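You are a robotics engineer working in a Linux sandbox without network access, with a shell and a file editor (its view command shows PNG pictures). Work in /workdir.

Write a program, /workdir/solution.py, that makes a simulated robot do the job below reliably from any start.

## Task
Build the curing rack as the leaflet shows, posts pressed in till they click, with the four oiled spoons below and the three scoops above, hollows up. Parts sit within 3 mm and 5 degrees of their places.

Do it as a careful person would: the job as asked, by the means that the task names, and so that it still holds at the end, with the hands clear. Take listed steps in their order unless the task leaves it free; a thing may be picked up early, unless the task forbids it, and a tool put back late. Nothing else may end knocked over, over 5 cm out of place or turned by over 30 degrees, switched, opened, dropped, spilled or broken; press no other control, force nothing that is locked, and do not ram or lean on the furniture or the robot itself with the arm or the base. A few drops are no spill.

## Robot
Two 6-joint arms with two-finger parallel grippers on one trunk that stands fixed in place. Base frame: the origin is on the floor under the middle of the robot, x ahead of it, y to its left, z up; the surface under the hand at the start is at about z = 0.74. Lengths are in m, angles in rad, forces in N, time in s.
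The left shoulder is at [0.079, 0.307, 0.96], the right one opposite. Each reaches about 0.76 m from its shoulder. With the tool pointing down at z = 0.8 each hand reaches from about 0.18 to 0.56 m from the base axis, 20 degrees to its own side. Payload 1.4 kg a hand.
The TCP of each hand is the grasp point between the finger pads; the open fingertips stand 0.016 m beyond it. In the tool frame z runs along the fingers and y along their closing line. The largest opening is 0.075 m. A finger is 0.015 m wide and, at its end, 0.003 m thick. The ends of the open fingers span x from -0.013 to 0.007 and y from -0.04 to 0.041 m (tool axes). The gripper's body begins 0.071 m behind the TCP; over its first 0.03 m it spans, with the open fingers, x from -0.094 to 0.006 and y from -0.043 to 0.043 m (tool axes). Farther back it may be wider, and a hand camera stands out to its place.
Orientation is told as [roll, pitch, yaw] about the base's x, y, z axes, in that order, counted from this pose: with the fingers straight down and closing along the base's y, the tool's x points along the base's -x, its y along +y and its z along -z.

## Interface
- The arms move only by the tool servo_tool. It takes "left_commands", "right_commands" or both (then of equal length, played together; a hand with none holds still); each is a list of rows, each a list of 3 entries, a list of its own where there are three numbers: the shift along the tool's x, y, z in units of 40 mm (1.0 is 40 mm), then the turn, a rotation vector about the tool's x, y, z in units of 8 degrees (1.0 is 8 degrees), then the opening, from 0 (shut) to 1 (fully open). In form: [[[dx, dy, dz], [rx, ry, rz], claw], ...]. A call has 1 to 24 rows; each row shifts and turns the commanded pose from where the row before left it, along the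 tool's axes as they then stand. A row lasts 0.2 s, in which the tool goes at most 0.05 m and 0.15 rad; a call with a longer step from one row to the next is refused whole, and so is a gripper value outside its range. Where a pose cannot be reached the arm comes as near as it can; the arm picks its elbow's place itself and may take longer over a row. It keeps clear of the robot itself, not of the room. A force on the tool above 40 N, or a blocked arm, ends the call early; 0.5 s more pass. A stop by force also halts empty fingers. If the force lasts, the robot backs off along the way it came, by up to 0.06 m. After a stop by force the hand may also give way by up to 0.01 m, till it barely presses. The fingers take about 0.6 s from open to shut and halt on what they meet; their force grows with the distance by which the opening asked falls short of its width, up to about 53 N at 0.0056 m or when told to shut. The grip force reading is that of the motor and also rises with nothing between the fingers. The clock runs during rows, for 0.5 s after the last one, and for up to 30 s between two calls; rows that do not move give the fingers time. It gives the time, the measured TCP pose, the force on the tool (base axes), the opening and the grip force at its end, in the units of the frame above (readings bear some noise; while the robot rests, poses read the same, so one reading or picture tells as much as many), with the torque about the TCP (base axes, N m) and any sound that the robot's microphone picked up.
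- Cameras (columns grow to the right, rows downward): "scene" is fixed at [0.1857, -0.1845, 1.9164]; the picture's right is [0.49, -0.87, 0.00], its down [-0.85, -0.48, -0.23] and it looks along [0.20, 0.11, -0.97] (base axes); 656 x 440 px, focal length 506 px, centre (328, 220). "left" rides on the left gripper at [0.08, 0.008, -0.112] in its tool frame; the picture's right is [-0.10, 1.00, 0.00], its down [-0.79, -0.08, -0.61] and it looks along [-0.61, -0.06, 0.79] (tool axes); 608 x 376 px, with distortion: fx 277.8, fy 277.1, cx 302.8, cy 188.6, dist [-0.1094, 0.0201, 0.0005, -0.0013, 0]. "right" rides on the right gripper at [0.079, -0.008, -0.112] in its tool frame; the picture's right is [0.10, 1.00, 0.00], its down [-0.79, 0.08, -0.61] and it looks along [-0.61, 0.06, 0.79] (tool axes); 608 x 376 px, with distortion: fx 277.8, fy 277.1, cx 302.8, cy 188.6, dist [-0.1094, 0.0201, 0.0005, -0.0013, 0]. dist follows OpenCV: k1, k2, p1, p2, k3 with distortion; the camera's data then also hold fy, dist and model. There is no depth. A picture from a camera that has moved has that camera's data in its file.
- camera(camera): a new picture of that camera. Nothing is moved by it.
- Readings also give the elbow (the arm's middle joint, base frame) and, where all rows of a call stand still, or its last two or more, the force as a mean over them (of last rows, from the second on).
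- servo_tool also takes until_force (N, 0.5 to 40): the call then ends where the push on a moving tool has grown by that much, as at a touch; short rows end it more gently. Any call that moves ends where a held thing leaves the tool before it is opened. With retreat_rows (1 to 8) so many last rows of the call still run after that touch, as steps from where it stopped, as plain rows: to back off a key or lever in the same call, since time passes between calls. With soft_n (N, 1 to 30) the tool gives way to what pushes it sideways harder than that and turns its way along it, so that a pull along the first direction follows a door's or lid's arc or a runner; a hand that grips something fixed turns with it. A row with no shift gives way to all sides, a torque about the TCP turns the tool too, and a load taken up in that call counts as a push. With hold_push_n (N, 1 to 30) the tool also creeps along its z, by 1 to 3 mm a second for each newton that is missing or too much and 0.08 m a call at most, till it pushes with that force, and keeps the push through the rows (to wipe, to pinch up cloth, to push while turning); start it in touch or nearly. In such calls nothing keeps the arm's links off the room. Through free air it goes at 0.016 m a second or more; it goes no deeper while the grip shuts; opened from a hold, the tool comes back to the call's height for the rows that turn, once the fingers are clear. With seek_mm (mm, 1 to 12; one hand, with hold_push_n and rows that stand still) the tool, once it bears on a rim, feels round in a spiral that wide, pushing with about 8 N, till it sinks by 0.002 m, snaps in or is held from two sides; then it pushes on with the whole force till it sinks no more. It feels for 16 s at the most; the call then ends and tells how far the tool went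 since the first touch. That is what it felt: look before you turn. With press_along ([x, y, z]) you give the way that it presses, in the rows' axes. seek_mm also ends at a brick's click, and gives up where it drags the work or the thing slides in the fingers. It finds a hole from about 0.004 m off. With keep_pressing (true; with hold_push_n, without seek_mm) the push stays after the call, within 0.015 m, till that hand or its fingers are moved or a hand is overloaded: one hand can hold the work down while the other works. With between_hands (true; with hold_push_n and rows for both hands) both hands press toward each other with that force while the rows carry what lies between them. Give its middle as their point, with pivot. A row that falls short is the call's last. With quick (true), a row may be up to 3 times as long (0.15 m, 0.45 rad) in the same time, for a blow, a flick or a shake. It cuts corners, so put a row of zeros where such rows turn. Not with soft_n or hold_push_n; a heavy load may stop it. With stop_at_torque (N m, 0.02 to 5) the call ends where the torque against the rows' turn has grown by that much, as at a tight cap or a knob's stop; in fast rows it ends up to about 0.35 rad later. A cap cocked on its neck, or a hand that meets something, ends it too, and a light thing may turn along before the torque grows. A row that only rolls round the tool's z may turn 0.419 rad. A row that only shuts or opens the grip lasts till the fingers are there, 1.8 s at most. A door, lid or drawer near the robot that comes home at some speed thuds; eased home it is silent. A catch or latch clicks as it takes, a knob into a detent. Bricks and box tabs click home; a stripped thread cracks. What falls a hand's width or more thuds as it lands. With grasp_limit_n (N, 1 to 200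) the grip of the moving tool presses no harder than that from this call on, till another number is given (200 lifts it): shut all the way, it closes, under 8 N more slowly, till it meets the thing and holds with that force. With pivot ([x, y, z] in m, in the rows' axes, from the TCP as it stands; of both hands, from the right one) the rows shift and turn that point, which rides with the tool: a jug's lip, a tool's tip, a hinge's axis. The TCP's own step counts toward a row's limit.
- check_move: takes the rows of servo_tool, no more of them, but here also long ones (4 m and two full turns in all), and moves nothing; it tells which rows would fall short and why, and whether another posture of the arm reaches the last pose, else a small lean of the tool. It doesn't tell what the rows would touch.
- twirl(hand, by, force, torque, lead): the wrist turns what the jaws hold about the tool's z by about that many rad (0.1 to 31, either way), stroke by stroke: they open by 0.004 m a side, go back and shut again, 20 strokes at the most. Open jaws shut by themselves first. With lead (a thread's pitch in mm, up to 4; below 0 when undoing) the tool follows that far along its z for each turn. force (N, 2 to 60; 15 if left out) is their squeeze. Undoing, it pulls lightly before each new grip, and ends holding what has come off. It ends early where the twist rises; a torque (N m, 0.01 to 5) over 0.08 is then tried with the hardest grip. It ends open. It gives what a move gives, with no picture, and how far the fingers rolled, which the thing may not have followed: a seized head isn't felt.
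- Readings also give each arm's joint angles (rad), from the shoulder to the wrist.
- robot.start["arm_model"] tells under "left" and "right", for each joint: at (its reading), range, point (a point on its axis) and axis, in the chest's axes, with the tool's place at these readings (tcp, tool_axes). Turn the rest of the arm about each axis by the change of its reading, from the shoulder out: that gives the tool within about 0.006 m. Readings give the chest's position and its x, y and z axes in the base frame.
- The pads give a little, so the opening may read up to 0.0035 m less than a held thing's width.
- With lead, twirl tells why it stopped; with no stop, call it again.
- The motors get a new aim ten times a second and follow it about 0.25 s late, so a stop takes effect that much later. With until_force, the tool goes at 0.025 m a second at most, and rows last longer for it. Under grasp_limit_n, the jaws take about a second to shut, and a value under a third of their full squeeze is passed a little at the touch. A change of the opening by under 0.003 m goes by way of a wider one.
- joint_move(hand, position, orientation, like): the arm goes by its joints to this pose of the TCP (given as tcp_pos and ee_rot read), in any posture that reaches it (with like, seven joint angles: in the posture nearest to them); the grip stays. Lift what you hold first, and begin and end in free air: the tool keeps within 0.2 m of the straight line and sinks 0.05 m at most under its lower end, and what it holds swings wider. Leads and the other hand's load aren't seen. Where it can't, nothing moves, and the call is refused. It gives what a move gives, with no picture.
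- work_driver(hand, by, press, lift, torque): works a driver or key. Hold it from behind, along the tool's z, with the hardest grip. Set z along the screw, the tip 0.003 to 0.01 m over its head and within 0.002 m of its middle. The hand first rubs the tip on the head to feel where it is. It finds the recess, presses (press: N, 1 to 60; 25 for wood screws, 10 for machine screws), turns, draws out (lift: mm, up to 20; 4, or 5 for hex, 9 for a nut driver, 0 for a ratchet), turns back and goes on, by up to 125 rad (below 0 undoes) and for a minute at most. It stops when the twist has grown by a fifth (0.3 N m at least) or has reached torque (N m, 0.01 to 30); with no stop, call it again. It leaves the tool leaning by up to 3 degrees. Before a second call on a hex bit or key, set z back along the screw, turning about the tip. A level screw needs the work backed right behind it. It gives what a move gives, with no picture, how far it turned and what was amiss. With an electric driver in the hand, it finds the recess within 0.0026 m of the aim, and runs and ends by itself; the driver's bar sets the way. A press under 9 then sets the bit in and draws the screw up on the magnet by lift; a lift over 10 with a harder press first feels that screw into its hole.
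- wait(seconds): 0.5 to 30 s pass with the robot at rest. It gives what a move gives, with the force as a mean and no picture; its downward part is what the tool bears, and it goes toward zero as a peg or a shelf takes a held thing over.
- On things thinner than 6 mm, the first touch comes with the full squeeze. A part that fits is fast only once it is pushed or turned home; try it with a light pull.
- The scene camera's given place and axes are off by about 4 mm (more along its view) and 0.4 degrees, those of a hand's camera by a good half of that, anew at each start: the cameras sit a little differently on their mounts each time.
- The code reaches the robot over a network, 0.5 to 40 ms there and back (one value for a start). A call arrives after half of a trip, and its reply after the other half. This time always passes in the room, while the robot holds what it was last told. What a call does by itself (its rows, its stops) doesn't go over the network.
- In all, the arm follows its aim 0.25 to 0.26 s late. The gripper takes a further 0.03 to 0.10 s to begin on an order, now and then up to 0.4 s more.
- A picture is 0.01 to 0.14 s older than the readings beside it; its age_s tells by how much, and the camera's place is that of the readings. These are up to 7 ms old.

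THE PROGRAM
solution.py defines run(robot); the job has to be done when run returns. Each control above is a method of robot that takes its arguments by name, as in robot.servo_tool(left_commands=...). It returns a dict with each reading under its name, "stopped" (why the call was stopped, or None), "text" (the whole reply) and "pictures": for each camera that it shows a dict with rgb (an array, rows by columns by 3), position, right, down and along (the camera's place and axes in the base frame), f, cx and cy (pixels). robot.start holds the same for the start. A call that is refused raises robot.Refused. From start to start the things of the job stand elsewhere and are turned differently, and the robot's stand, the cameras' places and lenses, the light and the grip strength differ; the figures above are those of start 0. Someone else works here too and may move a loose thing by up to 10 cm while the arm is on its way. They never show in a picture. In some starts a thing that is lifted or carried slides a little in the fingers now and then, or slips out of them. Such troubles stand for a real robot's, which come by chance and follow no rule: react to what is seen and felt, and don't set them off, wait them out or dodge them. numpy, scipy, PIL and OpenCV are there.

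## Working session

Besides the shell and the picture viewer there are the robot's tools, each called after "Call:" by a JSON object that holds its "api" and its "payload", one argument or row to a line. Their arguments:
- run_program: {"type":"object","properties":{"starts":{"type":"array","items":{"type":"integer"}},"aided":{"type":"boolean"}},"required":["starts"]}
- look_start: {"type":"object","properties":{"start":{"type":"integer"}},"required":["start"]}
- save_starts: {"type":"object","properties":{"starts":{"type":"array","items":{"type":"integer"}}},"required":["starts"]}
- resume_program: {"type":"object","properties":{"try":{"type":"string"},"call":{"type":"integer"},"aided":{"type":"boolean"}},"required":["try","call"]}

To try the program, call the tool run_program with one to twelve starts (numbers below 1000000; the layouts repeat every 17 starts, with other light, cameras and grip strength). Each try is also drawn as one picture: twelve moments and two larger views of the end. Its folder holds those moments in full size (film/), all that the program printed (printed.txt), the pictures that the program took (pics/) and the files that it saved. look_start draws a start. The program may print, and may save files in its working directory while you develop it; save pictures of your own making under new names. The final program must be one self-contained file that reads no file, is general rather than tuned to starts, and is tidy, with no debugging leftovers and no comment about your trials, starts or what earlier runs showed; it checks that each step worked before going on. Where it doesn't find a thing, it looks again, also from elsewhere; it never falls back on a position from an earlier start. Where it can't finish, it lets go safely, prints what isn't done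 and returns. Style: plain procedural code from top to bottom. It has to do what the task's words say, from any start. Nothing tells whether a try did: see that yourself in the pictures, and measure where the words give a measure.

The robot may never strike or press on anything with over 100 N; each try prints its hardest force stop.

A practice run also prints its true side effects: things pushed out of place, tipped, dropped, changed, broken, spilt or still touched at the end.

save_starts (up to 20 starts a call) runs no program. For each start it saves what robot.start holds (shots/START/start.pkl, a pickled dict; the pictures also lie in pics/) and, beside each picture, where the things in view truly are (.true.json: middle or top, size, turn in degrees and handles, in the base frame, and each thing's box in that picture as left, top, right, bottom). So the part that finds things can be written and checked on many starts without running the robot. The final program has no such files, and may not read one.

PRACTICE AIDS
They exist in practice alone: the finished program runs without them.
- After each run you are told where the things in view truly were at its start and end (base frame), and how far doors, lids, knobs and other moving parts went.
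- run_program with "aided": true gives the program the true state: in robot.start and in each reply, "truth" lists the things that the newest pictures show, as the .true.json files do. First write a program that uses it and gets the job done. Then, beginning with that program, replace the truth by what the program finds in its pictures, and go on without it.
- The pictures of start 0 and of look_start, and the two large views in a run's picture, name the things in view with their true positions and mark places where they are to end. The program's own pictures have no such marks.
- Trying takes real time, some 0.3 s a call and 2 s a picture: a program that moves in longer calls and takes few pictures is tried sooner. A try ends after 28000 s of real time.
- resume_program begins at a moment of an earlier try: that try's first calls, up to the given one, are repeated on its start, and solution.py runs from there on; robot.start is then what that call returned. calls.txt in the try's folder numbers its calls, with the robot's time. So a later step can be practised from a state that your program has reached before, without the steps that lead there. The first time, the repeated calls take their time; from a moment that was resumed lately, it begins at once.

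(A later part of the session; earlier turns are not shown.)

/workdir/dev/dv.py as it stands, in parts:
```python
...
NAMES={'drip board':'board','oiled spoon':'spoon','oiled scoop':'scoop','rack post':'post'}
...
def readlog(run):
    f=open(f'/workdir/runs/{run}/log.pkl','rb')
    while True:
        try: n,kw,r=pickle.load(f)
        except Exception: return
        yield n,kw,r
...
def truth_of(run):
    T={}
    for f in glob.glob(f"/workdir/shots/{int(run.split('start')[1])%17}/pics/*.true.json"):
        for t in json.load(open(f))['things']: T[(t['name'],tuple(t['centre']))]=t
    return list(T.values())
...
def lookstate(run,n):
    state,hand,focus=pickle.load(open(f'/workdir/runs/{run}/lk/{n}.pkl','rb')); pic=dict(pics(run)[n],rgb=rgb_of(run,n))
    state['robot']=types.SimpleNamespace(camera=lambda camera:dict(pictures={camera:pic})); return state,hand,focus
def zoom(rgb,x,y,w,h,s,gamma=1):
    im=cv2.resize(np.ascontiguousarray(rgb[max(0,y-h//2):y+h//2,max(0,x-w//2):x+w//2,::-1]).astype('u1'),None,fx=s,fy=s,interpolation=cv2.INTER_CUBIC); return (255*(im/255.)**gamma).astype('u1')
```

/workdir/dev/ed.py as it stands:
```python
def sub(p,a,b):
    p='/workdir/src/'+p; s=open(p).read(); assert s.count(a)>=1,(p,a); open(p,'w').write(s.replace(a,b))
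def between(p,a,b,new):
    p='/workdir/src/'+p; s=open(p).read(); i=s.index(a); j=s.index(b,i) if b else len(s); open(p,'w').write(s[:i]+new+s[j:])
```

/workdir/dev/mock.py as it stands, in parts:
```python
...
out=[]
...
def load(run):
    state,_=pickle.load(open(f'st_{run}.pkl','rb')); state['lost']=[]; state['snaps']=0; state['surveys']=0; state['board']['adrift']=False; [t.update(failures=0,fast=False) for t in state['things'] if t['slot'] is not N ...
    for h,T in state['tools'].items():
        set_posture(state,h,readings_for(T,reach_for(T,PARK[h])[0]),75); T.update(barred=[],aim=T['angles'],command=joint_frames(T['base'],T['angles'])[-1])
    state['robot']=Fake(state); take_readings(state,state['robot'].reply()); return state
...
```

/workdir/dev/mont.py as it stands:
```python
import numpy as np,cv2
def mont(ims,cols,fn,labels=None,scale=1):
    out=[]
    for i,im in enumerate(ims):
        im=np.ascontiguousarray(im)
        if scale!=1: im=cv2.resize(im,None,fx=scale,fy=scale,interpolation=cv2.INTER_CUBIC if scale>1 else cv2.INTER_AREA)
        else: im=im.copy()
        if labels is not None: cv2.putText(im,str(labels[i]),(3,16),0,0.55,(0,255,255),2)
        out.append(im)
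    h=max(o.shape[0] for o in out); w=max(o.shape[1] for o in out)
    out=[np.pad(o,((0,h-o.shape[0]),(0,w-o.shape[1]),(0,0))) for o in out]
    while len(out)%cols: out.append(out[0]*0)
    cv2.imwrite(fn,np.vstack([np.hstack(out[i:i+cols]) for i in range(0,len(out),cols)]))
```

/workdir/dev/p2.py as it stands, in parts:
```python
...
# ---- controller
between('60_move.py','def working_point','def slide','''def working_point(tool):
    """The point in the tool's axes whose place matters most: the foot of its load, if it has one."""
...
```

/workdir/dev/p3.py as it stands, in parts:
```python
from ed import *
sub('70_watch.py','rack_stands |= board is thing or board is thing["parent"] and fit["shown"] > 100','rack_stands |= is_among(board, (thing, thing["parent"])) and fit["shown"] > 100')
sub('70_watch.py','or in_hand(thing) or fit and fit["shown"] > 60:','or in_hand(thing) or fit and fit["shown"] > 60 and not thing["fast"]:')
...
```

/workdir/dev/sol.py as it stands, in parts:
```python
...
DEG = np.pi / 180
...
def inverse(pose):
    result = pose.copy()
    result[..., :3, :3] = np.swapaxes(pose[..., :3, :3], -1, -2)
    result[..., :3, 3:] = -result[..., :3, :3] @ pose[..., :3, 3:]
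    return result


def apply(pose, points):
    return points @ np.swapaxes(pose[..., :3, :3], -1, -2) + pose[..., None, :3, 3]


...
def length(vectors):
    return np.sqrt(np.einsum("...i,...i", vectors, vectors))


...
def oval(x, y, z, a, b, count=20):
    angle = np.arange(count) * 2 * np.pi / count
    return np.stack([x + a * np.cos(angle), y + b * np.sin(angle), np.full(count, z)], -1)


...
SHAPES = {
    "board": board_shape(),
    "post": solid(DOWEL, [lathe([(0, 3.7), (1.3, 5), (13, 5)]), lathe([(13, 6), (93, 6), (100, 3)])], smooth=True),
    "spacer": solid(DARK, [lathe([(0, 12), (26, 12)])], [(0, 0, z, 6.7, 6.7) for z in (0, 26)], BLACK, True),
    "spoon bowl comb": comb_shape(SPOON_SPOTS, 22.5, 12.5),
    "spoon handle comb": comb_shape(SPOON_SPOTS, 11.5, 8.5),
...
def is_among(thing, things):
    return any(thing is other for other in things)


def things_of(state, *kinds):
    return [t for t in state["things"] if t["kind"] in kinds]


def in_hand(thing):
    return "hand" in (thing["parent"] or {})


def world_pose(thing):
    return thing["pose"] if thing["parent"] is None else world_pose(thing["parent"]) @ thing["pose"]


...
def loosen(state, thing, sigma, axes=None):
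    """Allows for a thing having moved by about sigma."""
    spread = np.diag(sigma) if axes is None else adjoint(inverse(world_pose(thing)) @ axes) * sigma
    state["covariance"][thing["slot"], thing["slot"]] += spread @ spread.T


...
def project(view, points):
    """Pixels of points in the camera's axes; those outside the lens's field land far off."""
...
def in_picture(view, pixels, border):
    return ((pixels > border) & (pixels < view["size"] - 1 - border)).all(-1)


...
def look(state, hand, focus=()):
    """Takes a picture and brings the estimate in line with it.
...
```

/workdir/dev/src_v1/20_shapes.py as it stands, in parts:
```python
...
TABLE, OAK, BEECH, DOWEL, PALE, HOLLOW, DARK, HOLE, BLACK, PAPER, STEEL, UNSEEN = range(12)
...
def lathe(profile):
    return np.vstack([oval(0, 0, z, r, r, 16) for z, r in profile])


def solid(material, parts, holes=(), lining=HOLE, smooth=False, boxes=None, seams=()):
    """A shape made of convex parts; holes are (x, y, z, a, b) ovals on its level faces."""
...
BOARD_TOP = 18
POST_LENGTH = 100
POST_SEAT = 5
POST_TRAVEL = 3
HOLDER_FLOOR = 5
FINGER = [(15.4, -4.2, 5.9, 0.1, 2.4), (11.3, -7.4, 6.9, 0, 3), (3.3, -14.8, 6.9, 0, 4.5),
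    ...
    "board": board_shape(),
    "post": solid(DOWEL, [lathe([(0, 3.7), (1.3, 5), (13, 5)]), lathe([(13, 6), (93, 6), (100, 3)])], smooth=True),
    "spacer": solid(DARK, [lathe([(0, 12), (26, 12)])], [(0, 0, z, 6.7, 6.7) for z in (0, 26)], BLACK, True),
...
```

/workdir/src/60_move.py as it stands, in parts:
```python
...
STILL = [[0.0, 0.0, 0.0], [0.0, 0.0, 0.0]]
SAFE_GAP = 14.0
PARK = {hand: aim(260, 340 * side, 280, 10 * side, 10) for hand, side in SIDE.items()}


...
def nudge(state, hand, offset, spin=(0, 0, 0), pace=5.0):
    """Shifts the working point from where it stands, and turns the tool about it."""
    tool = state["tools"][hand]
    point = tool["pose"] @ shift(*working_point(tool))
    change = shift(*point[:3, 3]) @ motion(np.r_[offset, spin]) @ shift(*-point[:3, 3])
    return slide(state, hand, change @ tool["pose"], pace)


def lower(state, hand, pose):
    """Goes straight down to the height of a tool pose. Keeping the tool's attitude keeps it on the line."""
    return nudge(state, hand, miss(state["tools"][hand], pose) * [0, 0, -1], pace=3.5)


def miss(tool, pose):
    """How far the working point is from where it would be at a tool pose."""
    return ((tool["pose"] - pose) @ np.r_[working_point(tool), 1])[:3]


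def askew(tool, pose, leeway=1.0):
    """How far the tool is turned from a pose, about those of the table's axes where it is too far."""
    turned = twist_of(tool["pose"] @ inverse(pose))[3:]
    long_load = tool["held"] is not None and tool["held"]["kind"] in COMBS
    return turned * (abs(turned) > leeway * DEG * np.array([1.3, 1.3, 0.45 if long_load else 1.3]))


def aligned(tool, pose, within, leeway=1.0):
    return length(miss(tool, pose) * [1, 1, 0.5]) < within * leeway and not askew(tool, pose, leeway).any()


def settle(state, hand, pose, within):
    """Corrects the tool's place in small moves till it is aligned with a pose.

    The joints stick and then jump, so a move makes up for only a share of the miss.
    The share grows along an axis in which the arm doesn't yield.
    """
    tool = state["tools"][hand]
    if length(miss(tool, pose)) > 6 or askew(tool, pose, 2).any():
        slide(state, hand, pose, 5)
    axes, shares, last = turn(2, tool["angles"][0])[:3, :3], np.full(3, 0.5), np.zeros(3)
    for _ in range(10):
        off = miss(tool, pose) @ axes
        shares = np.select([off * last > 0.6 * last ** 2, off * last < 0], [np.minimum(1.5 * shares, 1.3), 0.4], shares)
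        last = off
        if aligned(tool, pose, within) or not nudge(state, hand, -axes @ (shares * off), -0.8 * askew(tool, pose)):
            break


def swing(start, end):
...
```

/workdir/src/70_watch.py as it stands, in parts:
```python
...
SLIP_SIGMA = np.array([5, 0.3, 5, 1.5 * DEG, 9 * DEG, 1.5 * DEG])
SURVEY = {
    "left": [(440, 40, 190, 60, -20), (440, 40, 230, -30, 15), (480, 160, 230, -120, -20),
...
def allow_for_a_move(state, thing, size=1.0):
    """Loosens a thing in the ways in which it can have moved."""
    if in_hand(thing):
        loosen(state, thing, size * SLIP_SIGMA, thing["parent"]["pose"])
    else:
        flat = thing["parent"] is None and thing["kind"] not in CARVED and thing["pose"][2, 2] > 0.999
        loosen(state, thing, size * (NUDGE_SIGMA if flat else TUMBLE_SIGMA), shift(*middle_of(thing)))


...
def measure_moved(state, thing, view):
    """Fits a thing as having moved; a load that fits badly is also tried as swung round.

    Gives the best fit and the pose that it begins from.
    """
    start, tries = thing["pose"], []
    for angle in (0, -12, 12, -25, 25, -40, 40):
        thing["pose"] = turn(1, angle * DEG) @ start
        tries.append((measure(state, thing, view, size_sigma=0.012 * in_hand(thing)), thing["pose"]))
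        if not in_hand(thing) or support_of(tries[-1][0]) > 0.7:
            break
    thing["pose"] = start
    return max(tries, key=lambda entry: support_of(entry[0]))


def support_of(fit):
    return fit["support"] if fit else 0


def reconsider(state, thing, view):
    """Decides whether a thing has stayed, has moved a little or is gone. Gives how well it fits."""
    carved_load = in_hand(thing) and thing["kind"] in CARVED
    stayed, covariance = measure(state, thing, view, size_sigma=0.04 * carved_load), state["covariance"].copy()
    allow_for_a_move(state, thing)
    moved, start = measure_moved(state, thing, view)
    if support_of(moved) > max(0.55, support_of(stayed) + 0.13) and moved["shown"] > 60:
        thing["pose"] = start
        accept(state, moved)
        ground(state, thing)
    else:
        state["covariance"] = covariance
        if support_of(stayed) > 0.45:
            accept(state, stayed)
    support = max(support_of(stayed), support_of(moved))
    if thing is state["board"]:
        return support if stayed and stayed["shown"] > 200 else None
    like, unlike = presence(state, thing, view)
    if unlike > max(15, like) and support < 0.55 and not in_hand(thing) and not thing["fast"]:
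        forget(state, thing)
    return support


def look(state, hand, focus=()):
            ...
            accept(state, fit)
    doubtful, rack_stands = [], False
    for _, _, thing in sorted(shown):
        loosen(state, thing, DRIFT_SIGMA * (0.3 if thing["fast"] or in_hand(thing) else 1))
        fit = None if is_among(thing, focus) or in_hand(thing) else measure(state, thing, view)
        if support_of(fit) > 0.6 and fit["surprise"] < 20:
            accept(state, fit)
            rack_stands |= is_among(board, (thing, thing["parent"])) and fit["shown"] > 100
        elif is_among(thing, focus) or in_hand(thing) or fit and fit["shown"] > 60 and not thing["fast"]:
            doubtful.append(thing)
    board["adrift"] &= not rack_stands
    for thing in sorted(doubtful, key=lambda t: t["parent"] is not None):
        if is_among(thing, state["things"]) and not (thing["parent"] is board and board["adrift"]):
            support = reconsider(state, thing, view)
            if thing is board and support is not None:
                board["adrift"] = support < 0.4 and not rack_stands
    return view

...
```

```bash
cd /workdir; grep -l "rack post" -r shots/*/pics/*.true.json | head -3; python - <<'E'
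import json,glob
for f in glob.glob('/workdir/shots/*/pics/*.true.json'):
    for t in json.load(open(f))['things']:
        if 'post' in t['name']: print(f[-30:],t)
E
cd dev; python - <<'E'
from dv import *
seen=set()
for run in ('015_start55','015_start63','015_start58'):
  for i,(n,kw,r) in enumerate(readlog(run)):
    for t in r.get('truth',[]):
        if 'post' in t['name'] and len(seen)<12 and str(t) not in seen: seen.add(str(t)); print(run,i,t)
E
```

```text
015_start58 39 {'name': 'rack post', 'centre': [0.255, -0.211, 0.795], 'size': [0.012, 0.012, 0.098], 'yaw': -177.0, 'tilt': 0, 'foot_top_z': [0.746, 0.844]}
015_start58 79 {'name': 'rack post', 'centre': [0.255, -0.213, 0.795], 'size': [0.012, 0.012, 0.098], 'yaw': -177.0, 'tilt': 0, 'foot_top_z': [0.746, 0.844]}
015_start58 80 {'name': 'rack post', 'centre': [0.256, -0.213, 0.795], 'size': [0.012, 0.012, 0.098], 'yaw': -177.0, 'tilt': 0, 'foot_top_z': [0.746, 0.844]}
015_start58 110 {'name': 'rack post', 'centre': [0.257, -0.215, 0.796], 'size': [0.012, 0.012, 0.098], 'yaw': -177.0, 'tilt': 0, 'foot_top_z': [0.747, 0.845]}
015_start58 112 {'name': 'rack post', 'centre': [0.257, -0.215, 0.823], 'size': [0.012, 0.012, 0.098], 'yaw': -177.0, 'tilt': 0, 'foot_top_z': [0.774, 0.872]}
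015_start58 114 {'name': 'rack post', 'centre': [0.554, 0.079, 0.851], 'size': [0.012, 0.012, 0.098], 'yaw': -73.0, 'tilt': 3, 'foot_top_z': [0.802, 0.9]}
015_start58 115 {'name': 'rack post', 'centre': [0.546, 0.083, 0.824], 'size': [0.012, 0.012, 0.098], 'yaw': -73.0, 'tilt': 2, 'foot_top_z': [0.774, 0.873]}
015_start58 117 {'name': 'rack post', 'centre': [0.546, 0.083, 0.808], 'size': [0.012, 0.012, 0.098], 'yaw': -74.0, 'tilt': 12, 'foot_top_z': [0.758, 0.857]}
015_start58 118 {'name': 'rack post', 'centre': [0.55, 0.081, 0.812], 'size': [0.012, 0.012, 0.098], 'yaw': -73.0, 'tilt': 13, 'foot_top_z': [0.762, 0.861]}
015_start58 119 {'name': 'rack post', 'centre': [0.551, 0.081, 0.813], 'size': [0.012, 0.012, 0.098], 'yaw': -73.0, 'tilt': 13, 'foot_top_z': [0.764, 0.863]}
015_start58 120 {'name': 'rack post', 'centre': [0.549, 0.082, 0.811], 'size': [0.012, 0.012, 0.098], 'yaw': -73.0, 'tilt': 13, 'foot_top_z': [0.762, 0.861]}
015_start58 121 {'name': 'rack post', 'centre': [0.549, 0.082, 0.812], 'size': [0.012, 0.012, 0.098], 'yaw': -73.0, 'tilt': 13, 'foot_top_z': [0.763, 0.861]}
```

```bash
cd /workdir/dev; python - <<'E'
from dv import *
import collections
S=collections.defaultdict(collections.Counter); Z=collections.defaultdict(collections.Counter)
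for run in sorted(os.listdir('../runs')):
  if run[:3] not in ('010','012','013','014','015'): continue
  for i,(n,kw,r) in enumerate(readlog(run)):
    if n!='camera': continue
    for t in r.get('truth',[]):
        S[t['name']][tuple(t['size'])]+=1
        if t['tilt']<=1: Z[t['name']][tuple(round(z*1000-740) for z in t['foot_top_z'])]+=1
for k in S:
    kk=NAMES.get(k,k); print(k,dict(S[k]),'model',SHAPES[kk]['high']-SHAPES[kk]['low'] if kk in SHAPES else None,Z[k].most_common(6))
E
```

```text
Traceback (most recent call last):
  File "<stdin>", line 6, in <module>
  File "/workdir/dev/dv.py", line 32, in readlog
    f=open(f'/workdir/runs/{run}/log.pkl','rb')
FileNotFoundError: [Errno 2] No such file or directory: '/workdir/runs/012_start1/log.pkl'
```

```bash
cd /workdir/dev; python - <<'E'
from dv import *
ims=[];L=[]
for run,n in (('53',39),('53',48),('57',39),('63',39),('63',42),('55',39),('63',220),('63',224)):
    run='015_start'+run
    try: state,hand,focus=lookstate(run,n)
    except Exception as e: print(run,n,e); continue
    v=look(state,hand,focus); T=state['tools'][hand]; cam=world_pose(T['camera'])
    for t in things_of(state,'post'):
        if in_hand(t): continue
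        C=inverse(cam)@world_pose(t); c=project(v,apply(C,np.array([[0,0,95.]])))[0].round().astype(int)
        if not in_picture(v,c,26) or C[2,3]>260 or abs(c[0]-304)<25 and c[1]>140: continue
        im=zoom(v['rgb'].clip(0,255),c[0],c[1],50,50,9,.8)
        for z,r in((100,3),(93,6)):
            for q in project(v,apply(C,oval(0,0,z,r,r,24))): cv2.circle(im,tuple(int(x) for x in ((q-c+25+.5)*9-.5).round()),1,(0,0,255),-1)
        e=inverse(C)[:3,3]-[0,0,100]; ims.append(im); L.append(f"{run[-2:]} {n} el {np.degrees(np.arcsin(e[2]/length(e))):.0f} z{t['pose'][2,3]:.1f}")
mont(ims[:12],4,'../v/a.png',L[:12],1)
E
```

```text
015_start53 39 [Errno 2] No such file or directory: '/workdir/runs/015_start53/lk/39.pkl'
```

View /workdir/v/a.png

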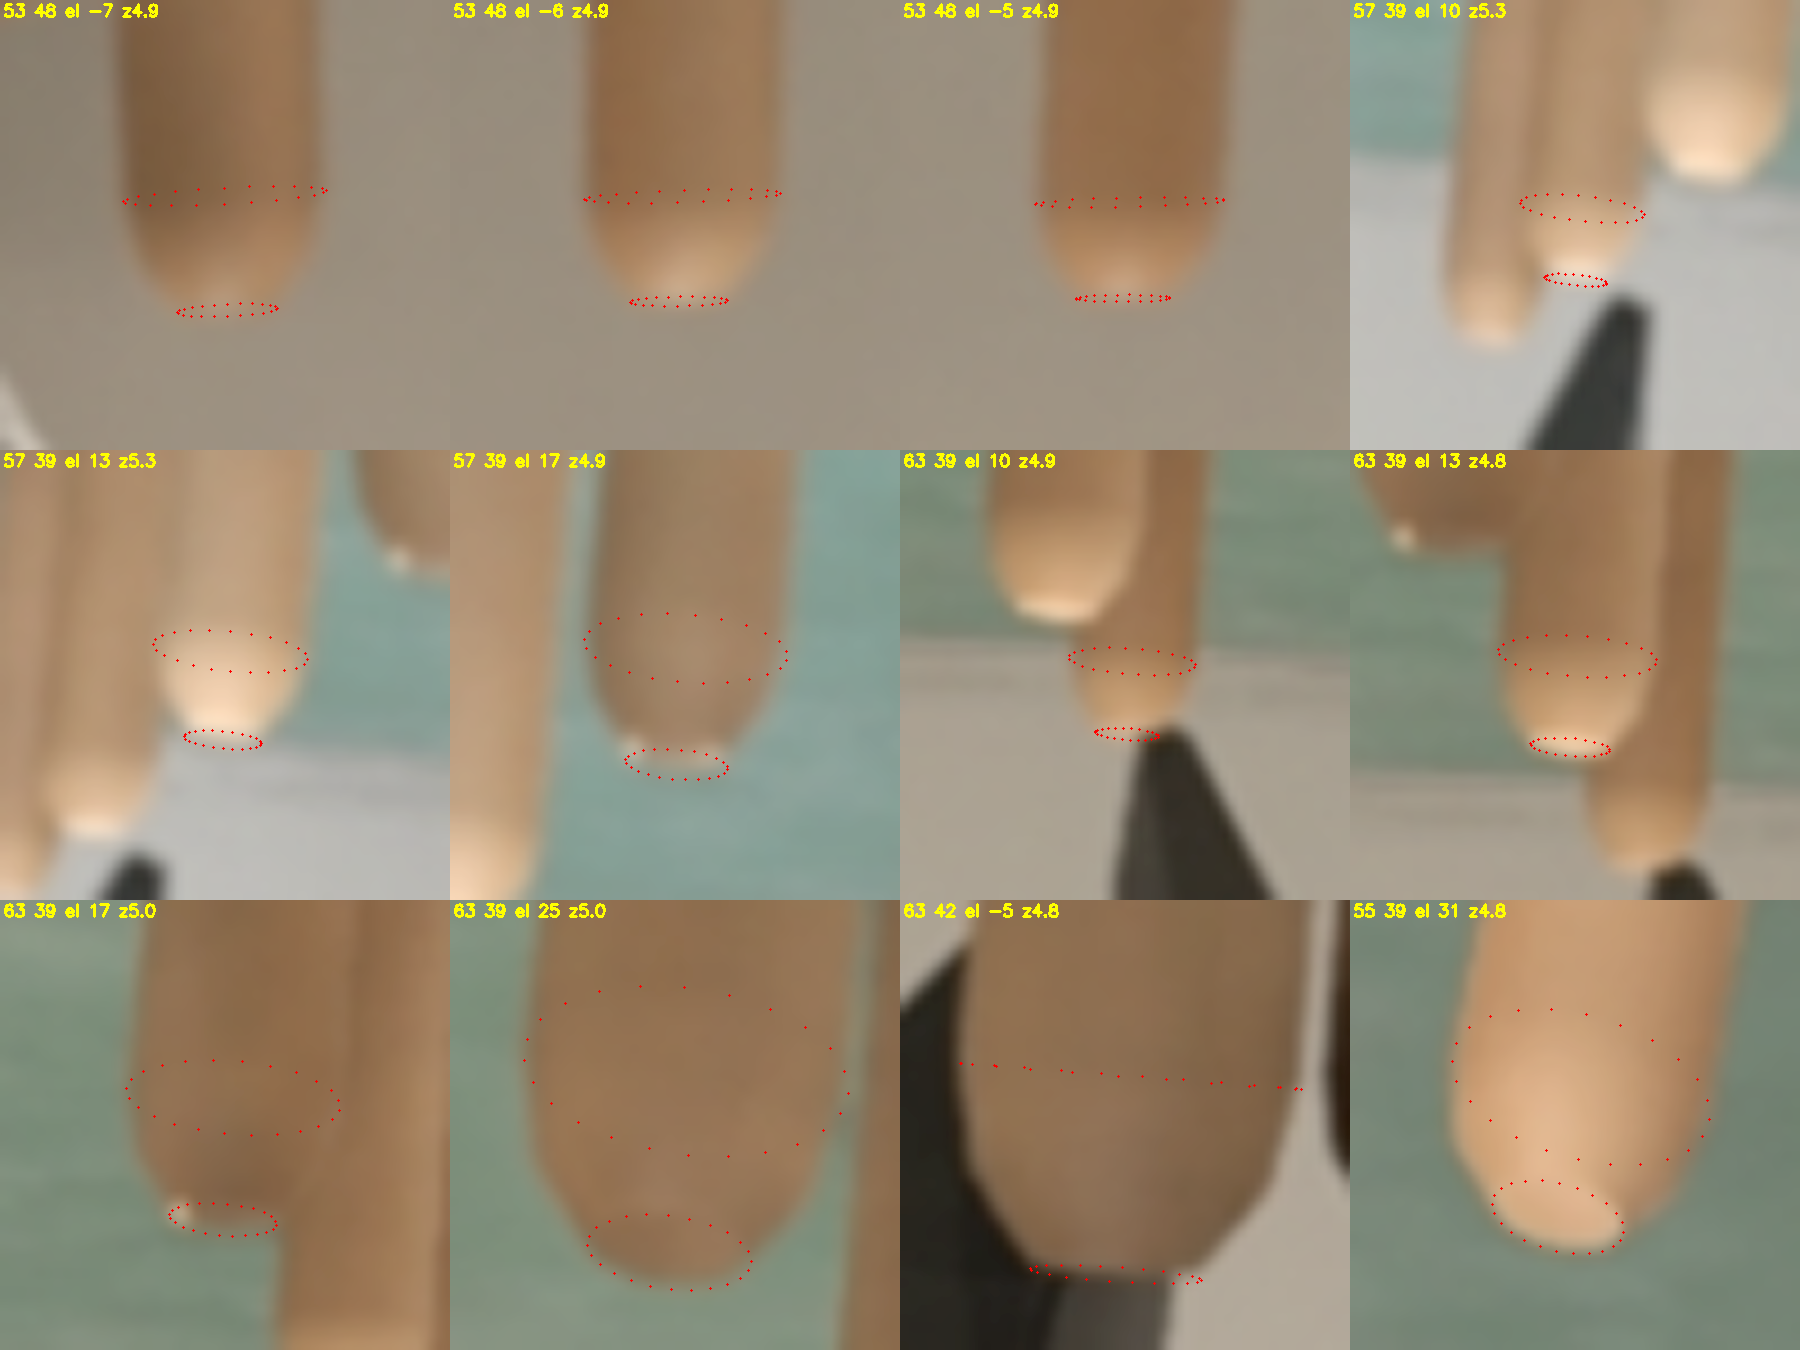

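```bash
cd /workdir/dev; python - <<'E'
from ed import *
sub('20_shapes.py','POST_LENGTH = 100\nPOST_SEAT = 5','POST_LENGTH = 98\nPOST_SEAT = 6')
sub('20_shapes.py','HOLDER_FLOOR = 5','HOLDER_FLOOR = 6')
sub('20_shapes.py','''solid(DOWEL, [lathe([(0, 3.7), (1.3, 5), (13, 5)]), lathe([(13, 6), (93, 6), (100, 3)])], smooth=True),''','''solid(DOWEL, [lathe([(0, 3.5), (1.5, 5), (12, 5)]), lathe([(12, 6), (91, 6), (94.6, 5.35), (98, 3)])],
                  smooth=True),''')
E
python - <<'E'
from dv import *
import collections
S=collections.defaultdict(collections.Counter); Z=collections.defaultdict(collections.Counter); P=collections.Counter()
for run in sorted(os.listdir('../runs')):
  if run[:3] not in ('010','015') or not os.path.exists(f'../runs/{run}/log.pkl'): continue
  for i,(n,kw,r) in enumerate(readlog(run)):
    if n!='camera': continue
    for t in r.get('truth',[]):
        S[t['name']][tuple(t['size'])]+=1
        if t['tilt']<=1 and 'foot_top_z' in t: Z[t['name']][tuple(round(z*1000-740) for z in t['foot_top_z'])]+=1
for k in S:
    kk=NAMES.get(k,k); print(k,list(S[k])[:3],'model',SHAPES[kk]['high']-SHAPES[kk]['low'] if kk in SHAPES else None,Z[k].most_common(5))
E
```

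```text
drip board [(0.284, 0.15, 0.018)] model [284. 150.  18.] [((0, 18), 4679), ((0, 21), 1)]
spacer [(0.024, 0.024, 0.026)] model [24. 24. 26.] [((0, 26), 11261), ((40, 66), 6276), ((66, 92), 42), ((33, 59), 17), ((34, 60), 17)]
spoon handle comb [(0.275, 0.022, 0.022)] model [275.  22.  22.] [((18, 40), 2631), ((0, 22), 1936), ((106, 130), 5), ((18, 42), 3), ((116, 141), 3)]
spoon bowl comb [(0.275, 0.022, 0.022)] model [275.  22.  22.] [((18, 40), 2823), ((0, 22), 1019), ((109, 137), 14), ((110, 138), 13), ((110, 137), 11)]
oiled spoon [(0.172, 0.04, 0.012)] model [171.7  41.   12. ] [((32, 44), 8671), ((14, 26), 5828), ((0, 12), 1355), ((13, 27), 594), ((32, 45), 148)]
scoop handle comb [(0.275, 0.022, 0.022)] model [275.  22.  22.] [((0, 22), 4096), ((66, 88), 409), ((66, 89), 4), ((32, 56), 2), ((121, 143), 2)]
scoop bowl comb [(0.275, 0.022, 0.022)] model [275.  22.  22.] [((0, 22), 4027), ((66, 88), 501), ((106, 131), 4), ((109, 133), 3), ((118, 142), 2)]
oiled scoop [(0.114, 0.049, 0.02)] model [113.8  49.4  20. ] [((0, 20), 5218), ((14, 34), 4135), ((80, 100), 447), ((80, 101), 54), ((81, 103), 7)]
rack post [(0.012, 0.012, 0.098)] model [ 12.  12. 100.] [((6, 104), 243), ((7, 105), 90), ((6, 105), 10), ((34, 132), 2), ((35, 133), 1)]
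```

```bash
cd /workdir/dev; python - <<'E'
from ed import *
between('60_move.py','def lower(','def miss(','''def borne(state, hand):
    """Whether something pushes the tool up harder than the friction of the joints would."""
    return state["reply"][hand + "_wrist_force"][2] > BEARING_FORCE


def lower(state, hand, pose):
    """Goes down to a tool pose in short steps that keep the working point on its line, till something bears it."""
    tool = state["tools"][hand]
    for _ in range(int(miss(tool, pose)[2] / 4) + 3):
        x, y, z = miss(tool, pose)
        if z < 0.8 or not nudge(state, hand, [-x / 2, -y / 2, -min(z, 4)], -0.5 * askew(tool, pose)):
            break
        if borne(state, hand) or askew(tool, pose, 2)[:2].any():
            break


''')
sub('60_move.py','SAFE_GAP = 14.0\n','SAFE_GAP = 14.0\nBEARING_FORCE = 13.0\n')
sub('60_move.py','''        last = off
        if aligned(tool, pose, within) or not nudge''','''        last = off
        if borne(state, hand):
            nudge(state, hand, [0, 0, 3])
            break
        if aligned(tool, pose, within) or not nudge''')
sub('70_watch.py','SURVEY = {','LEAN_SIGMA = np.array([0.1, 0.1, 0.1, 2.5 * DEG, 2.5 * DEG, 0])\nSURVEY = {')
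sub('70_watch.py','''thing["parent"]["pose"])
    else:''','''thing["parent"]["pose"])
    elif thing["kind"] == "post" and thing["parent"]:
        loosen(state, thing, size * LEAN_SIGMA)
    else:''')
sub('70_watch.py','''        if not in_hand(thing) or support_of(tries[-1][0]) > 0.7:
            break''','''        if not in_hand(thing) or support_of(tries[-1][0]) > (0.7 if angle else 0.55):
            break''')
sub('70_watch.py','''    return max(tries, key=lambda entry: support_of(entry[0]))


def support_of(fit):
    return fit["support"] if fit else 0
''','''    return max(tries, key=lambda entry: support_of(entry[0]) * evidence_of(entry[0]))


def support_of(fit):
    return fit["support"] if fit else 0


def evidence_of(fit):
    """The length of outline, in pixels, that a picture bears out."""
    return fit["support"] * fit["shown"] if fit else 0
''')
sub('70_watch.py','''and moved["shown"] > 60:''','''and evidence_of(moved) > max(40, evidence_of(stayed)):''')
sub('70_watch.py','''        elif is_among(thing, focus) or in_hand(thing) or fit and fit["shown"] > 60 and not thing["fast"]:
            doubtful.append(thing)''','''        elif is_among(thing, focus) or in_hand(thing):
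            doubtful.append(thing)
        elif fit and fit["shown"] > 60 and (thing["kind"] == "post" or not thing["fast"]):
            doubtful.append(thing)''')
E
cd ..; ./build.sh; cd dev; (python mock.py 006_start34 006_start35 006_start36 006_start37 006_start38 006_start39 006_start40 006_start41 006_start42 > o.txt 2>&1 & python mock.py 007_start43 007_start44 007_start45 007_start46 007_start47 007_start48 007_start49 007_start50 > o1.txt 2>&1; wait) ; cat o.txt o1.txt | cut -c1-420
```

```text
34 35s sim 650s pos:r6 pos:r1 pos:r0 pos:r0 spo:r2 spo:r0 spo:r4 spo:l2 spo:l1 spo:l2 spa:l2 spa:l0 spa:r0 FAILspacer[[598.0, 12.0]] FAILspacer[[598.0, 12.0]] FAILspacer[[598.0, 12.0]] FAILspacer[[598.0, 12.0]] FAILspacer[[598.0, 12.0]] FAILspacer[[598.0, 12.0]] FAILspacer[[598.0, 12.0]] FAILspacer[[598.0, 12.0]] FAILspacer[[598.0, 12.0]] FAILspacer[[598.0, 12.0]] FAILspacer[[598.0, 12.0]] FAILspacer[[598.0, 12.0]] F
35 37s sim 690s pos:r8 pos:r4 pos:r0 pos:r0 spo:r2 spo:r0 spo:l2> spo:r1 spo:l1 spo:l1 spo:l1 spa:l0 spa:l0 spa:r0 spa:r0 sco:r1 sco:r0 sco:l1 sco:l7s sco:l7s
36 40s sim 739s pos:l12 NOROUTEl[260. 340. 280.][ 337. -342.  133.]12,0 !pick pos:r13 pos:r9 pos:r0 pos:r0 spo:l1 spo:r2 spo:r1 spo:l1 spo:l5 spo:l3> spo:l1 spa:l0 spa:l0 spa:r1 spa:l1 sco:r2 sco:r1 sco:l4> sco:r2 sco:l11s sco:l1
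37 32s sim 645s pos:r4 pos:r2 pos:r0 pos:r0 spo:r1 spo:r0 spo:l2 spo:l1 spo:l1 spo:l1 spa:l0 spa:l0 spa:r0 spa:r0 sco:r1 sco:r0 sco:l1 sco:l2 sco:l1
38 41s sim 766s pos:r7 pos:r2 pos:r1 pos:r0 spo:r3 spo:r0 spo:l3> spo:r1 spo:l2 spo:l1 spo:l1 spa:l1 spa:l0 spa:r1 spa:r0 sco:r3 sco:r0 sco:l2> sco:r2 sco:l6> sco:r2 sco:l7s
39 44s sim 761s pos:l4 NOROUTEl[260. 340. 280.][ 275. -245.  133.]12,0 !pick pos:l4 pos:l5 NOROUTEl[477. 260. 131.][ 275. -245.  133.]20,0 !pick pos:l5 pos:r1 pos:r0 spo:l2 spo:l2 spo:l1 spo:l0 spo:l1 spo:l1 spa:l1 spa:l0 spa:l1 spa:l2 sco:r4 sco:r11s sco:l5> sco:l7> sco:l7> sco:l3 sco:l3 sco:l3
40 41s sim 770s pos:r13 pos:r7 pos:r1 pos:r0 spo:l3 spo:r2 spo:l2> spo:r1 spo:l1 spo:l1 spo:l1 spa:l1 spa:l0 spa:r1 spa:r0 sco:r3 sco:r1 sco:l13s> sco:r2 sco:l14s> sco:l1 sco:l2
41 39s sim 771s pos:l3 pos:l2 pos:l3 pos:r3 spo:l0 spo:l1 spo:l3> spo:l1 spo:l5 spo:l1 spo:l1 spa:l0 spa:l0 spa:l3 spa:r2 sco:r0> sco:l0 sco:l0 sco:l3> sco:l4 sco:l3 sco:l2
42 45s sim 839s pos:r11 pos:r6 pos:r1 pos:r0 spo:l3 spo:r1 spo:l2> spo:r1 spo:l1 spo:l1 spo:l1 spa:l0 spa:l0 spa:r1 spa:l1 sco:r3 sco:r1 sco:l1 sco:l10s FAILscoop[[581.0, 436.0]] FAILscoop[[581.0, 436.0]] FAILscoop[[581.0, 436.0]] FAILscoop[[581.0, 436.0]] FAILscoop[[581.0, 436.0]] FAILscoop[[581.0, 436.0]] FAILscoop[[581.0, 436.0]] FAILscoop[[581.0, 436.0]] FAILscoop[[581.0, 436.0]] FAILscoop[[581.0, 436.0]] FAILsco
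43 34s sim 655s pos:r3 pos:r1 pos:r0 pos:r0 spo:r7 spo:r0 spo:l1 spo:l1 spo:l1 spo:l1 spa:l0 spa:r1 spa:r0 spa:r1 sco:r1 sco:r8s sco:l3 sco:l3 sco:l1
44 35s sim 682s pos:l13 NOROUTEl[260. 340. 280.][ 289. -379.  133.]12,0 !pick pos:r14 pos:r8 pos:r1 pos:r2 spo:l3 spo:r11s spo:l2 spo:l1 spo:l1 spo:l1 spa:l0 spa:l0 spa:r2 spa:r0 sco:r3 sco:r1 sco:l2 sco:l1 sco:l1
45 37s sim 612s pos:r13 pos:r7 pos:r1 pos:r0 spo:l3 spo:r2 spo:l5 spo:l2 spo:l1 spo:l1 spa:l0 spa:l5 spa:r1 FAILspacer[[610.0, 22.0]] FAILspacer[[610.0, 22.0]] FAILspacer[[610.0, 22.0]] FAILspacer[[610.0, 22.0]] FAILspacer[[610.0, 22.0]] FAILspacer[[610.0, 22.0]] FAILspacer[[610.0, 22.0]] FAILspacer[[610.0, 22.0]] FAILspacer[[610.0, 22.0]] FAILspacer[[610.0, 22.0]] FAILspacer[[610.0, 22.0]] FAILspacer[[610.0, 22.0]] 
46 37s sim 738s pos:r12 pos:r4 pos:r1 pos:r0 spo:r6 spo:r1 spo:l5 spo:l2 spo:l1 spo:l2 spa:l2 spa:l0 spa:r2 spa:r0 sco:r5 sco:r1 sco:l6> sco:r2 sco:l9> sco:r2 sco:l11s
47 35s sim 686s pos:r11 pos:r4 pos:r1 pos:r0 spo:l6 spo:r2 spo:l3 spo:l1 spo:l1 spo:l1 spa:l0 spa:l0 spa:r1 spa:r0 sco:r4 sco:r1 sco:l1 sco:l1 sco:l12s
48 37s sim 691s pos:r8 pos:r4 pos:r0 pos:r0 spo:r3 spo:r0 spo:r1 spo:l1 spo:l1 spo:l3> spo:l1 spa:l0 spa:l0 spa:r1 spa:l1 sco:r1 sco:r0 sco:l2 sco:l4 sco:l9s
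49 27s sim 474s pos:l2 pos:l2 pos:r1 pos:r0 spo:l2 spo:r2 spo:l3> spo:l1 spo:l1 spo:l1 spo:l1 spa:l0 spa:l1 spa:l1
50 45s sim 800s pos:r6 pos:r3 pos:r1 pos:r0 spo:r2 spo:r0 spo:l5 spo:l1 spo:l1 spo:l1 spa:l1 spa:l0 spa:r0 spa:r0 sco:r1 sco:r0 sco:l14s sco:l9s> sco:r2 FAILscoop[[728.0, 238.0]] FAILscoop[[728.0, 238.0]] FAILscoop[[728.0, 238.0]] FAILscoop[[728.0, 238.0]] FAILscoop[[728.0, 238.0]] FAILscoop[[728.0, 238.0]] FAILscoop[[728.0, 238.0]] FAILscoop[[728.0, 238.0]] FAILscoop[[728.0, 238.0]] FAILscoop[[728.0, 238.0]] FAILsco
```

```bash
cd /workdir/dev; cat > lay.py <<'E'
from dv import *
for l in range(17):
    T=truth_of(f'x_start{l}')
    def f(n): return ' '.join(f"({t['centre'][0]*1000:.0f},{t['centre'][1]*1000:.0f},z{t['centre'][2]*1000-740:.0f},y{t['yaw']:.0f}{',t%d'%t['tilt'] if t['tilt'] else ''})" for t in T if t['name']==n)
    print(l,'B',f('drip board'),'SC',f('oiled scoop'),'SP',f('oiled spoon'))
E
python lay.py
```

```text
0 B (487,-60,z9,y-93) SC (616,366,z24,y22) (676,237,z20,y177,t11) (611,161,z24,y-5) SP (372,439,z6,y-3) (381,303,z20,y30) (387,214,z20,y9) (369,127,z19,y-1,t4)
1 B (446,19,z9,y89) SC (559,486,z10,y-78) (593,342,z10,y-89) (487,225,z24,y-1) SP (317,484,z15,y-162,t7) (304,372,z20,y2) (311,302,z20,y-3) (307,233,z20,y-3)
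2 B (430,100,z9,y-90) SC (582,633,z10,y-69) (612,419,z10,y166) (509,361,z24,y-7) SP (289,586,z6,y-170) (322,472,z20,y10) (290,392,z20,y4) (241,118,z6,y83)
3 B (430,-17,z9,y83) SC (530,516,z10,y-12) (503,355,z24,y4) (508,264,z24,y4) SP (338,468,z11,y58,t4) (318,352,z20,y0) (318,283,z20,y0) (319,214,z20,y0)
4 B (493,-38,z9,y96) SC (611,411,z10,y-86) (438,466,z10,y171) (529,285,z24,y155) SP (320,372,z20,y-179) (355,311,z20,y-3) (351,242,z20,y-3) (348,173,z20,y-3)
5 B (451,133,z9,y-88) SC (532,598,z17,y-103,t9) (642,481,z18,y-166,t9) (629,381,z24,y154) SP (317,631,z6,y34) (347,511,z20,y5) (379,444,z20,y8) (353,376,z19,y0,t15)
6 B (492,34,z9,y-91) SC (691,478,z10,y-118) (598,369,z24,y-4) (587,477,z18,y-77,t27) SP (293,473,z6,y-90) (432,425,z20,y-2) (429,356,z20,y-2) (427,287,z20,y-2)
7 B (503,202,z9,y92) SC (575,624,z24,y70,t7) (328,478,z18,y174,t12) (537,392,z25,y8,t24) SP (424,720,z6,y-26) (336,562,z20,y-1) (296,271,z6,y173) (309,412,z20,y0)
8 B (473,36,z9,y-87) SC (571,584,z10,y-70) (591,430,z15,y-94,t50) (538,302,z24,y-2) SP (341,548,z6,y-175) (354,397,z20,y2) (357,328,z20,y2) (360,259,z20,y2)
9 B (375,5,z9,y-89) SC (588,456,z18,y-10,t12) (587,376,z18,y-1,t12) (564,259,z25,y13,t22) SP (320,471,z10,y71,t4) (317,342,z20,y-3) (313,273,z20,y-3) (310,204,z20,y-3)
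10 B (476,69,z9,y-88) SC (624,370,z24,y-31) (468,542,z10,y2) (600,286,z24,y-9) SP (364,468,z20,y-1) (362,399,z20,y-1) (361,330,z20,y-1) (360,261,z20,y-1)
11 B (480,50,z9,y-90) SC (520,554,z10,y-7) (554,367,z24,y-2) (562,266,z18,y-87,t39) SP (355,499,z20,y-7) (346,431,z20,y-7) (614,441,z17,y3,t9) (368,281,z20,y-23)
12 B (516,-23,z9,y-89) SC (526,478,z15,y-81,t5) (646,375,z10,y-78) (519,285,z16,y-115,t12) SP (324,476,z20,y-5,t7) (354,386,z20,y-8) (345,318,z20,y-8) (345,233,z20,y-19)
13 B (472,36,z9,y-82) SC (480,558,z18,y29,t13) (507,446,z16,y-81,t53) (511,325,z24,y7) SP (308,489,z20,y-6) (301,421,z20,y-6) (293,352,z20,y-6) (286,283,z20,y-6)
14 B (416,44,z9,y-93) SC (535,540,z10,y-27) (492,415,z10,y98) (561,206,z10,y89) SP (316,541,z20,y-174) (334,447,z20,y-3) (232,18,z6,y77) (327,309,z20,y-3)
15 B (436,135,z9,y-91) SC (595,625,z10,y-123) (492,519,z14,y-90,t35) (509,410,z24,y-1) SP (303,642,z14,y-141,t7) (310,528,z20,y6) (317,459,z20,y6) (324,390,z20,y6)
16 B (480,-50,z9,y-90) SC (644,422,z14,y97,t6) (730,251,z10,y-74) (618,166,z14,y96,t43) SP (356,452,z6,y22) (454,327,z20,y-28) (421,266,z20,y-28) (389,205,z20,y-28)
```

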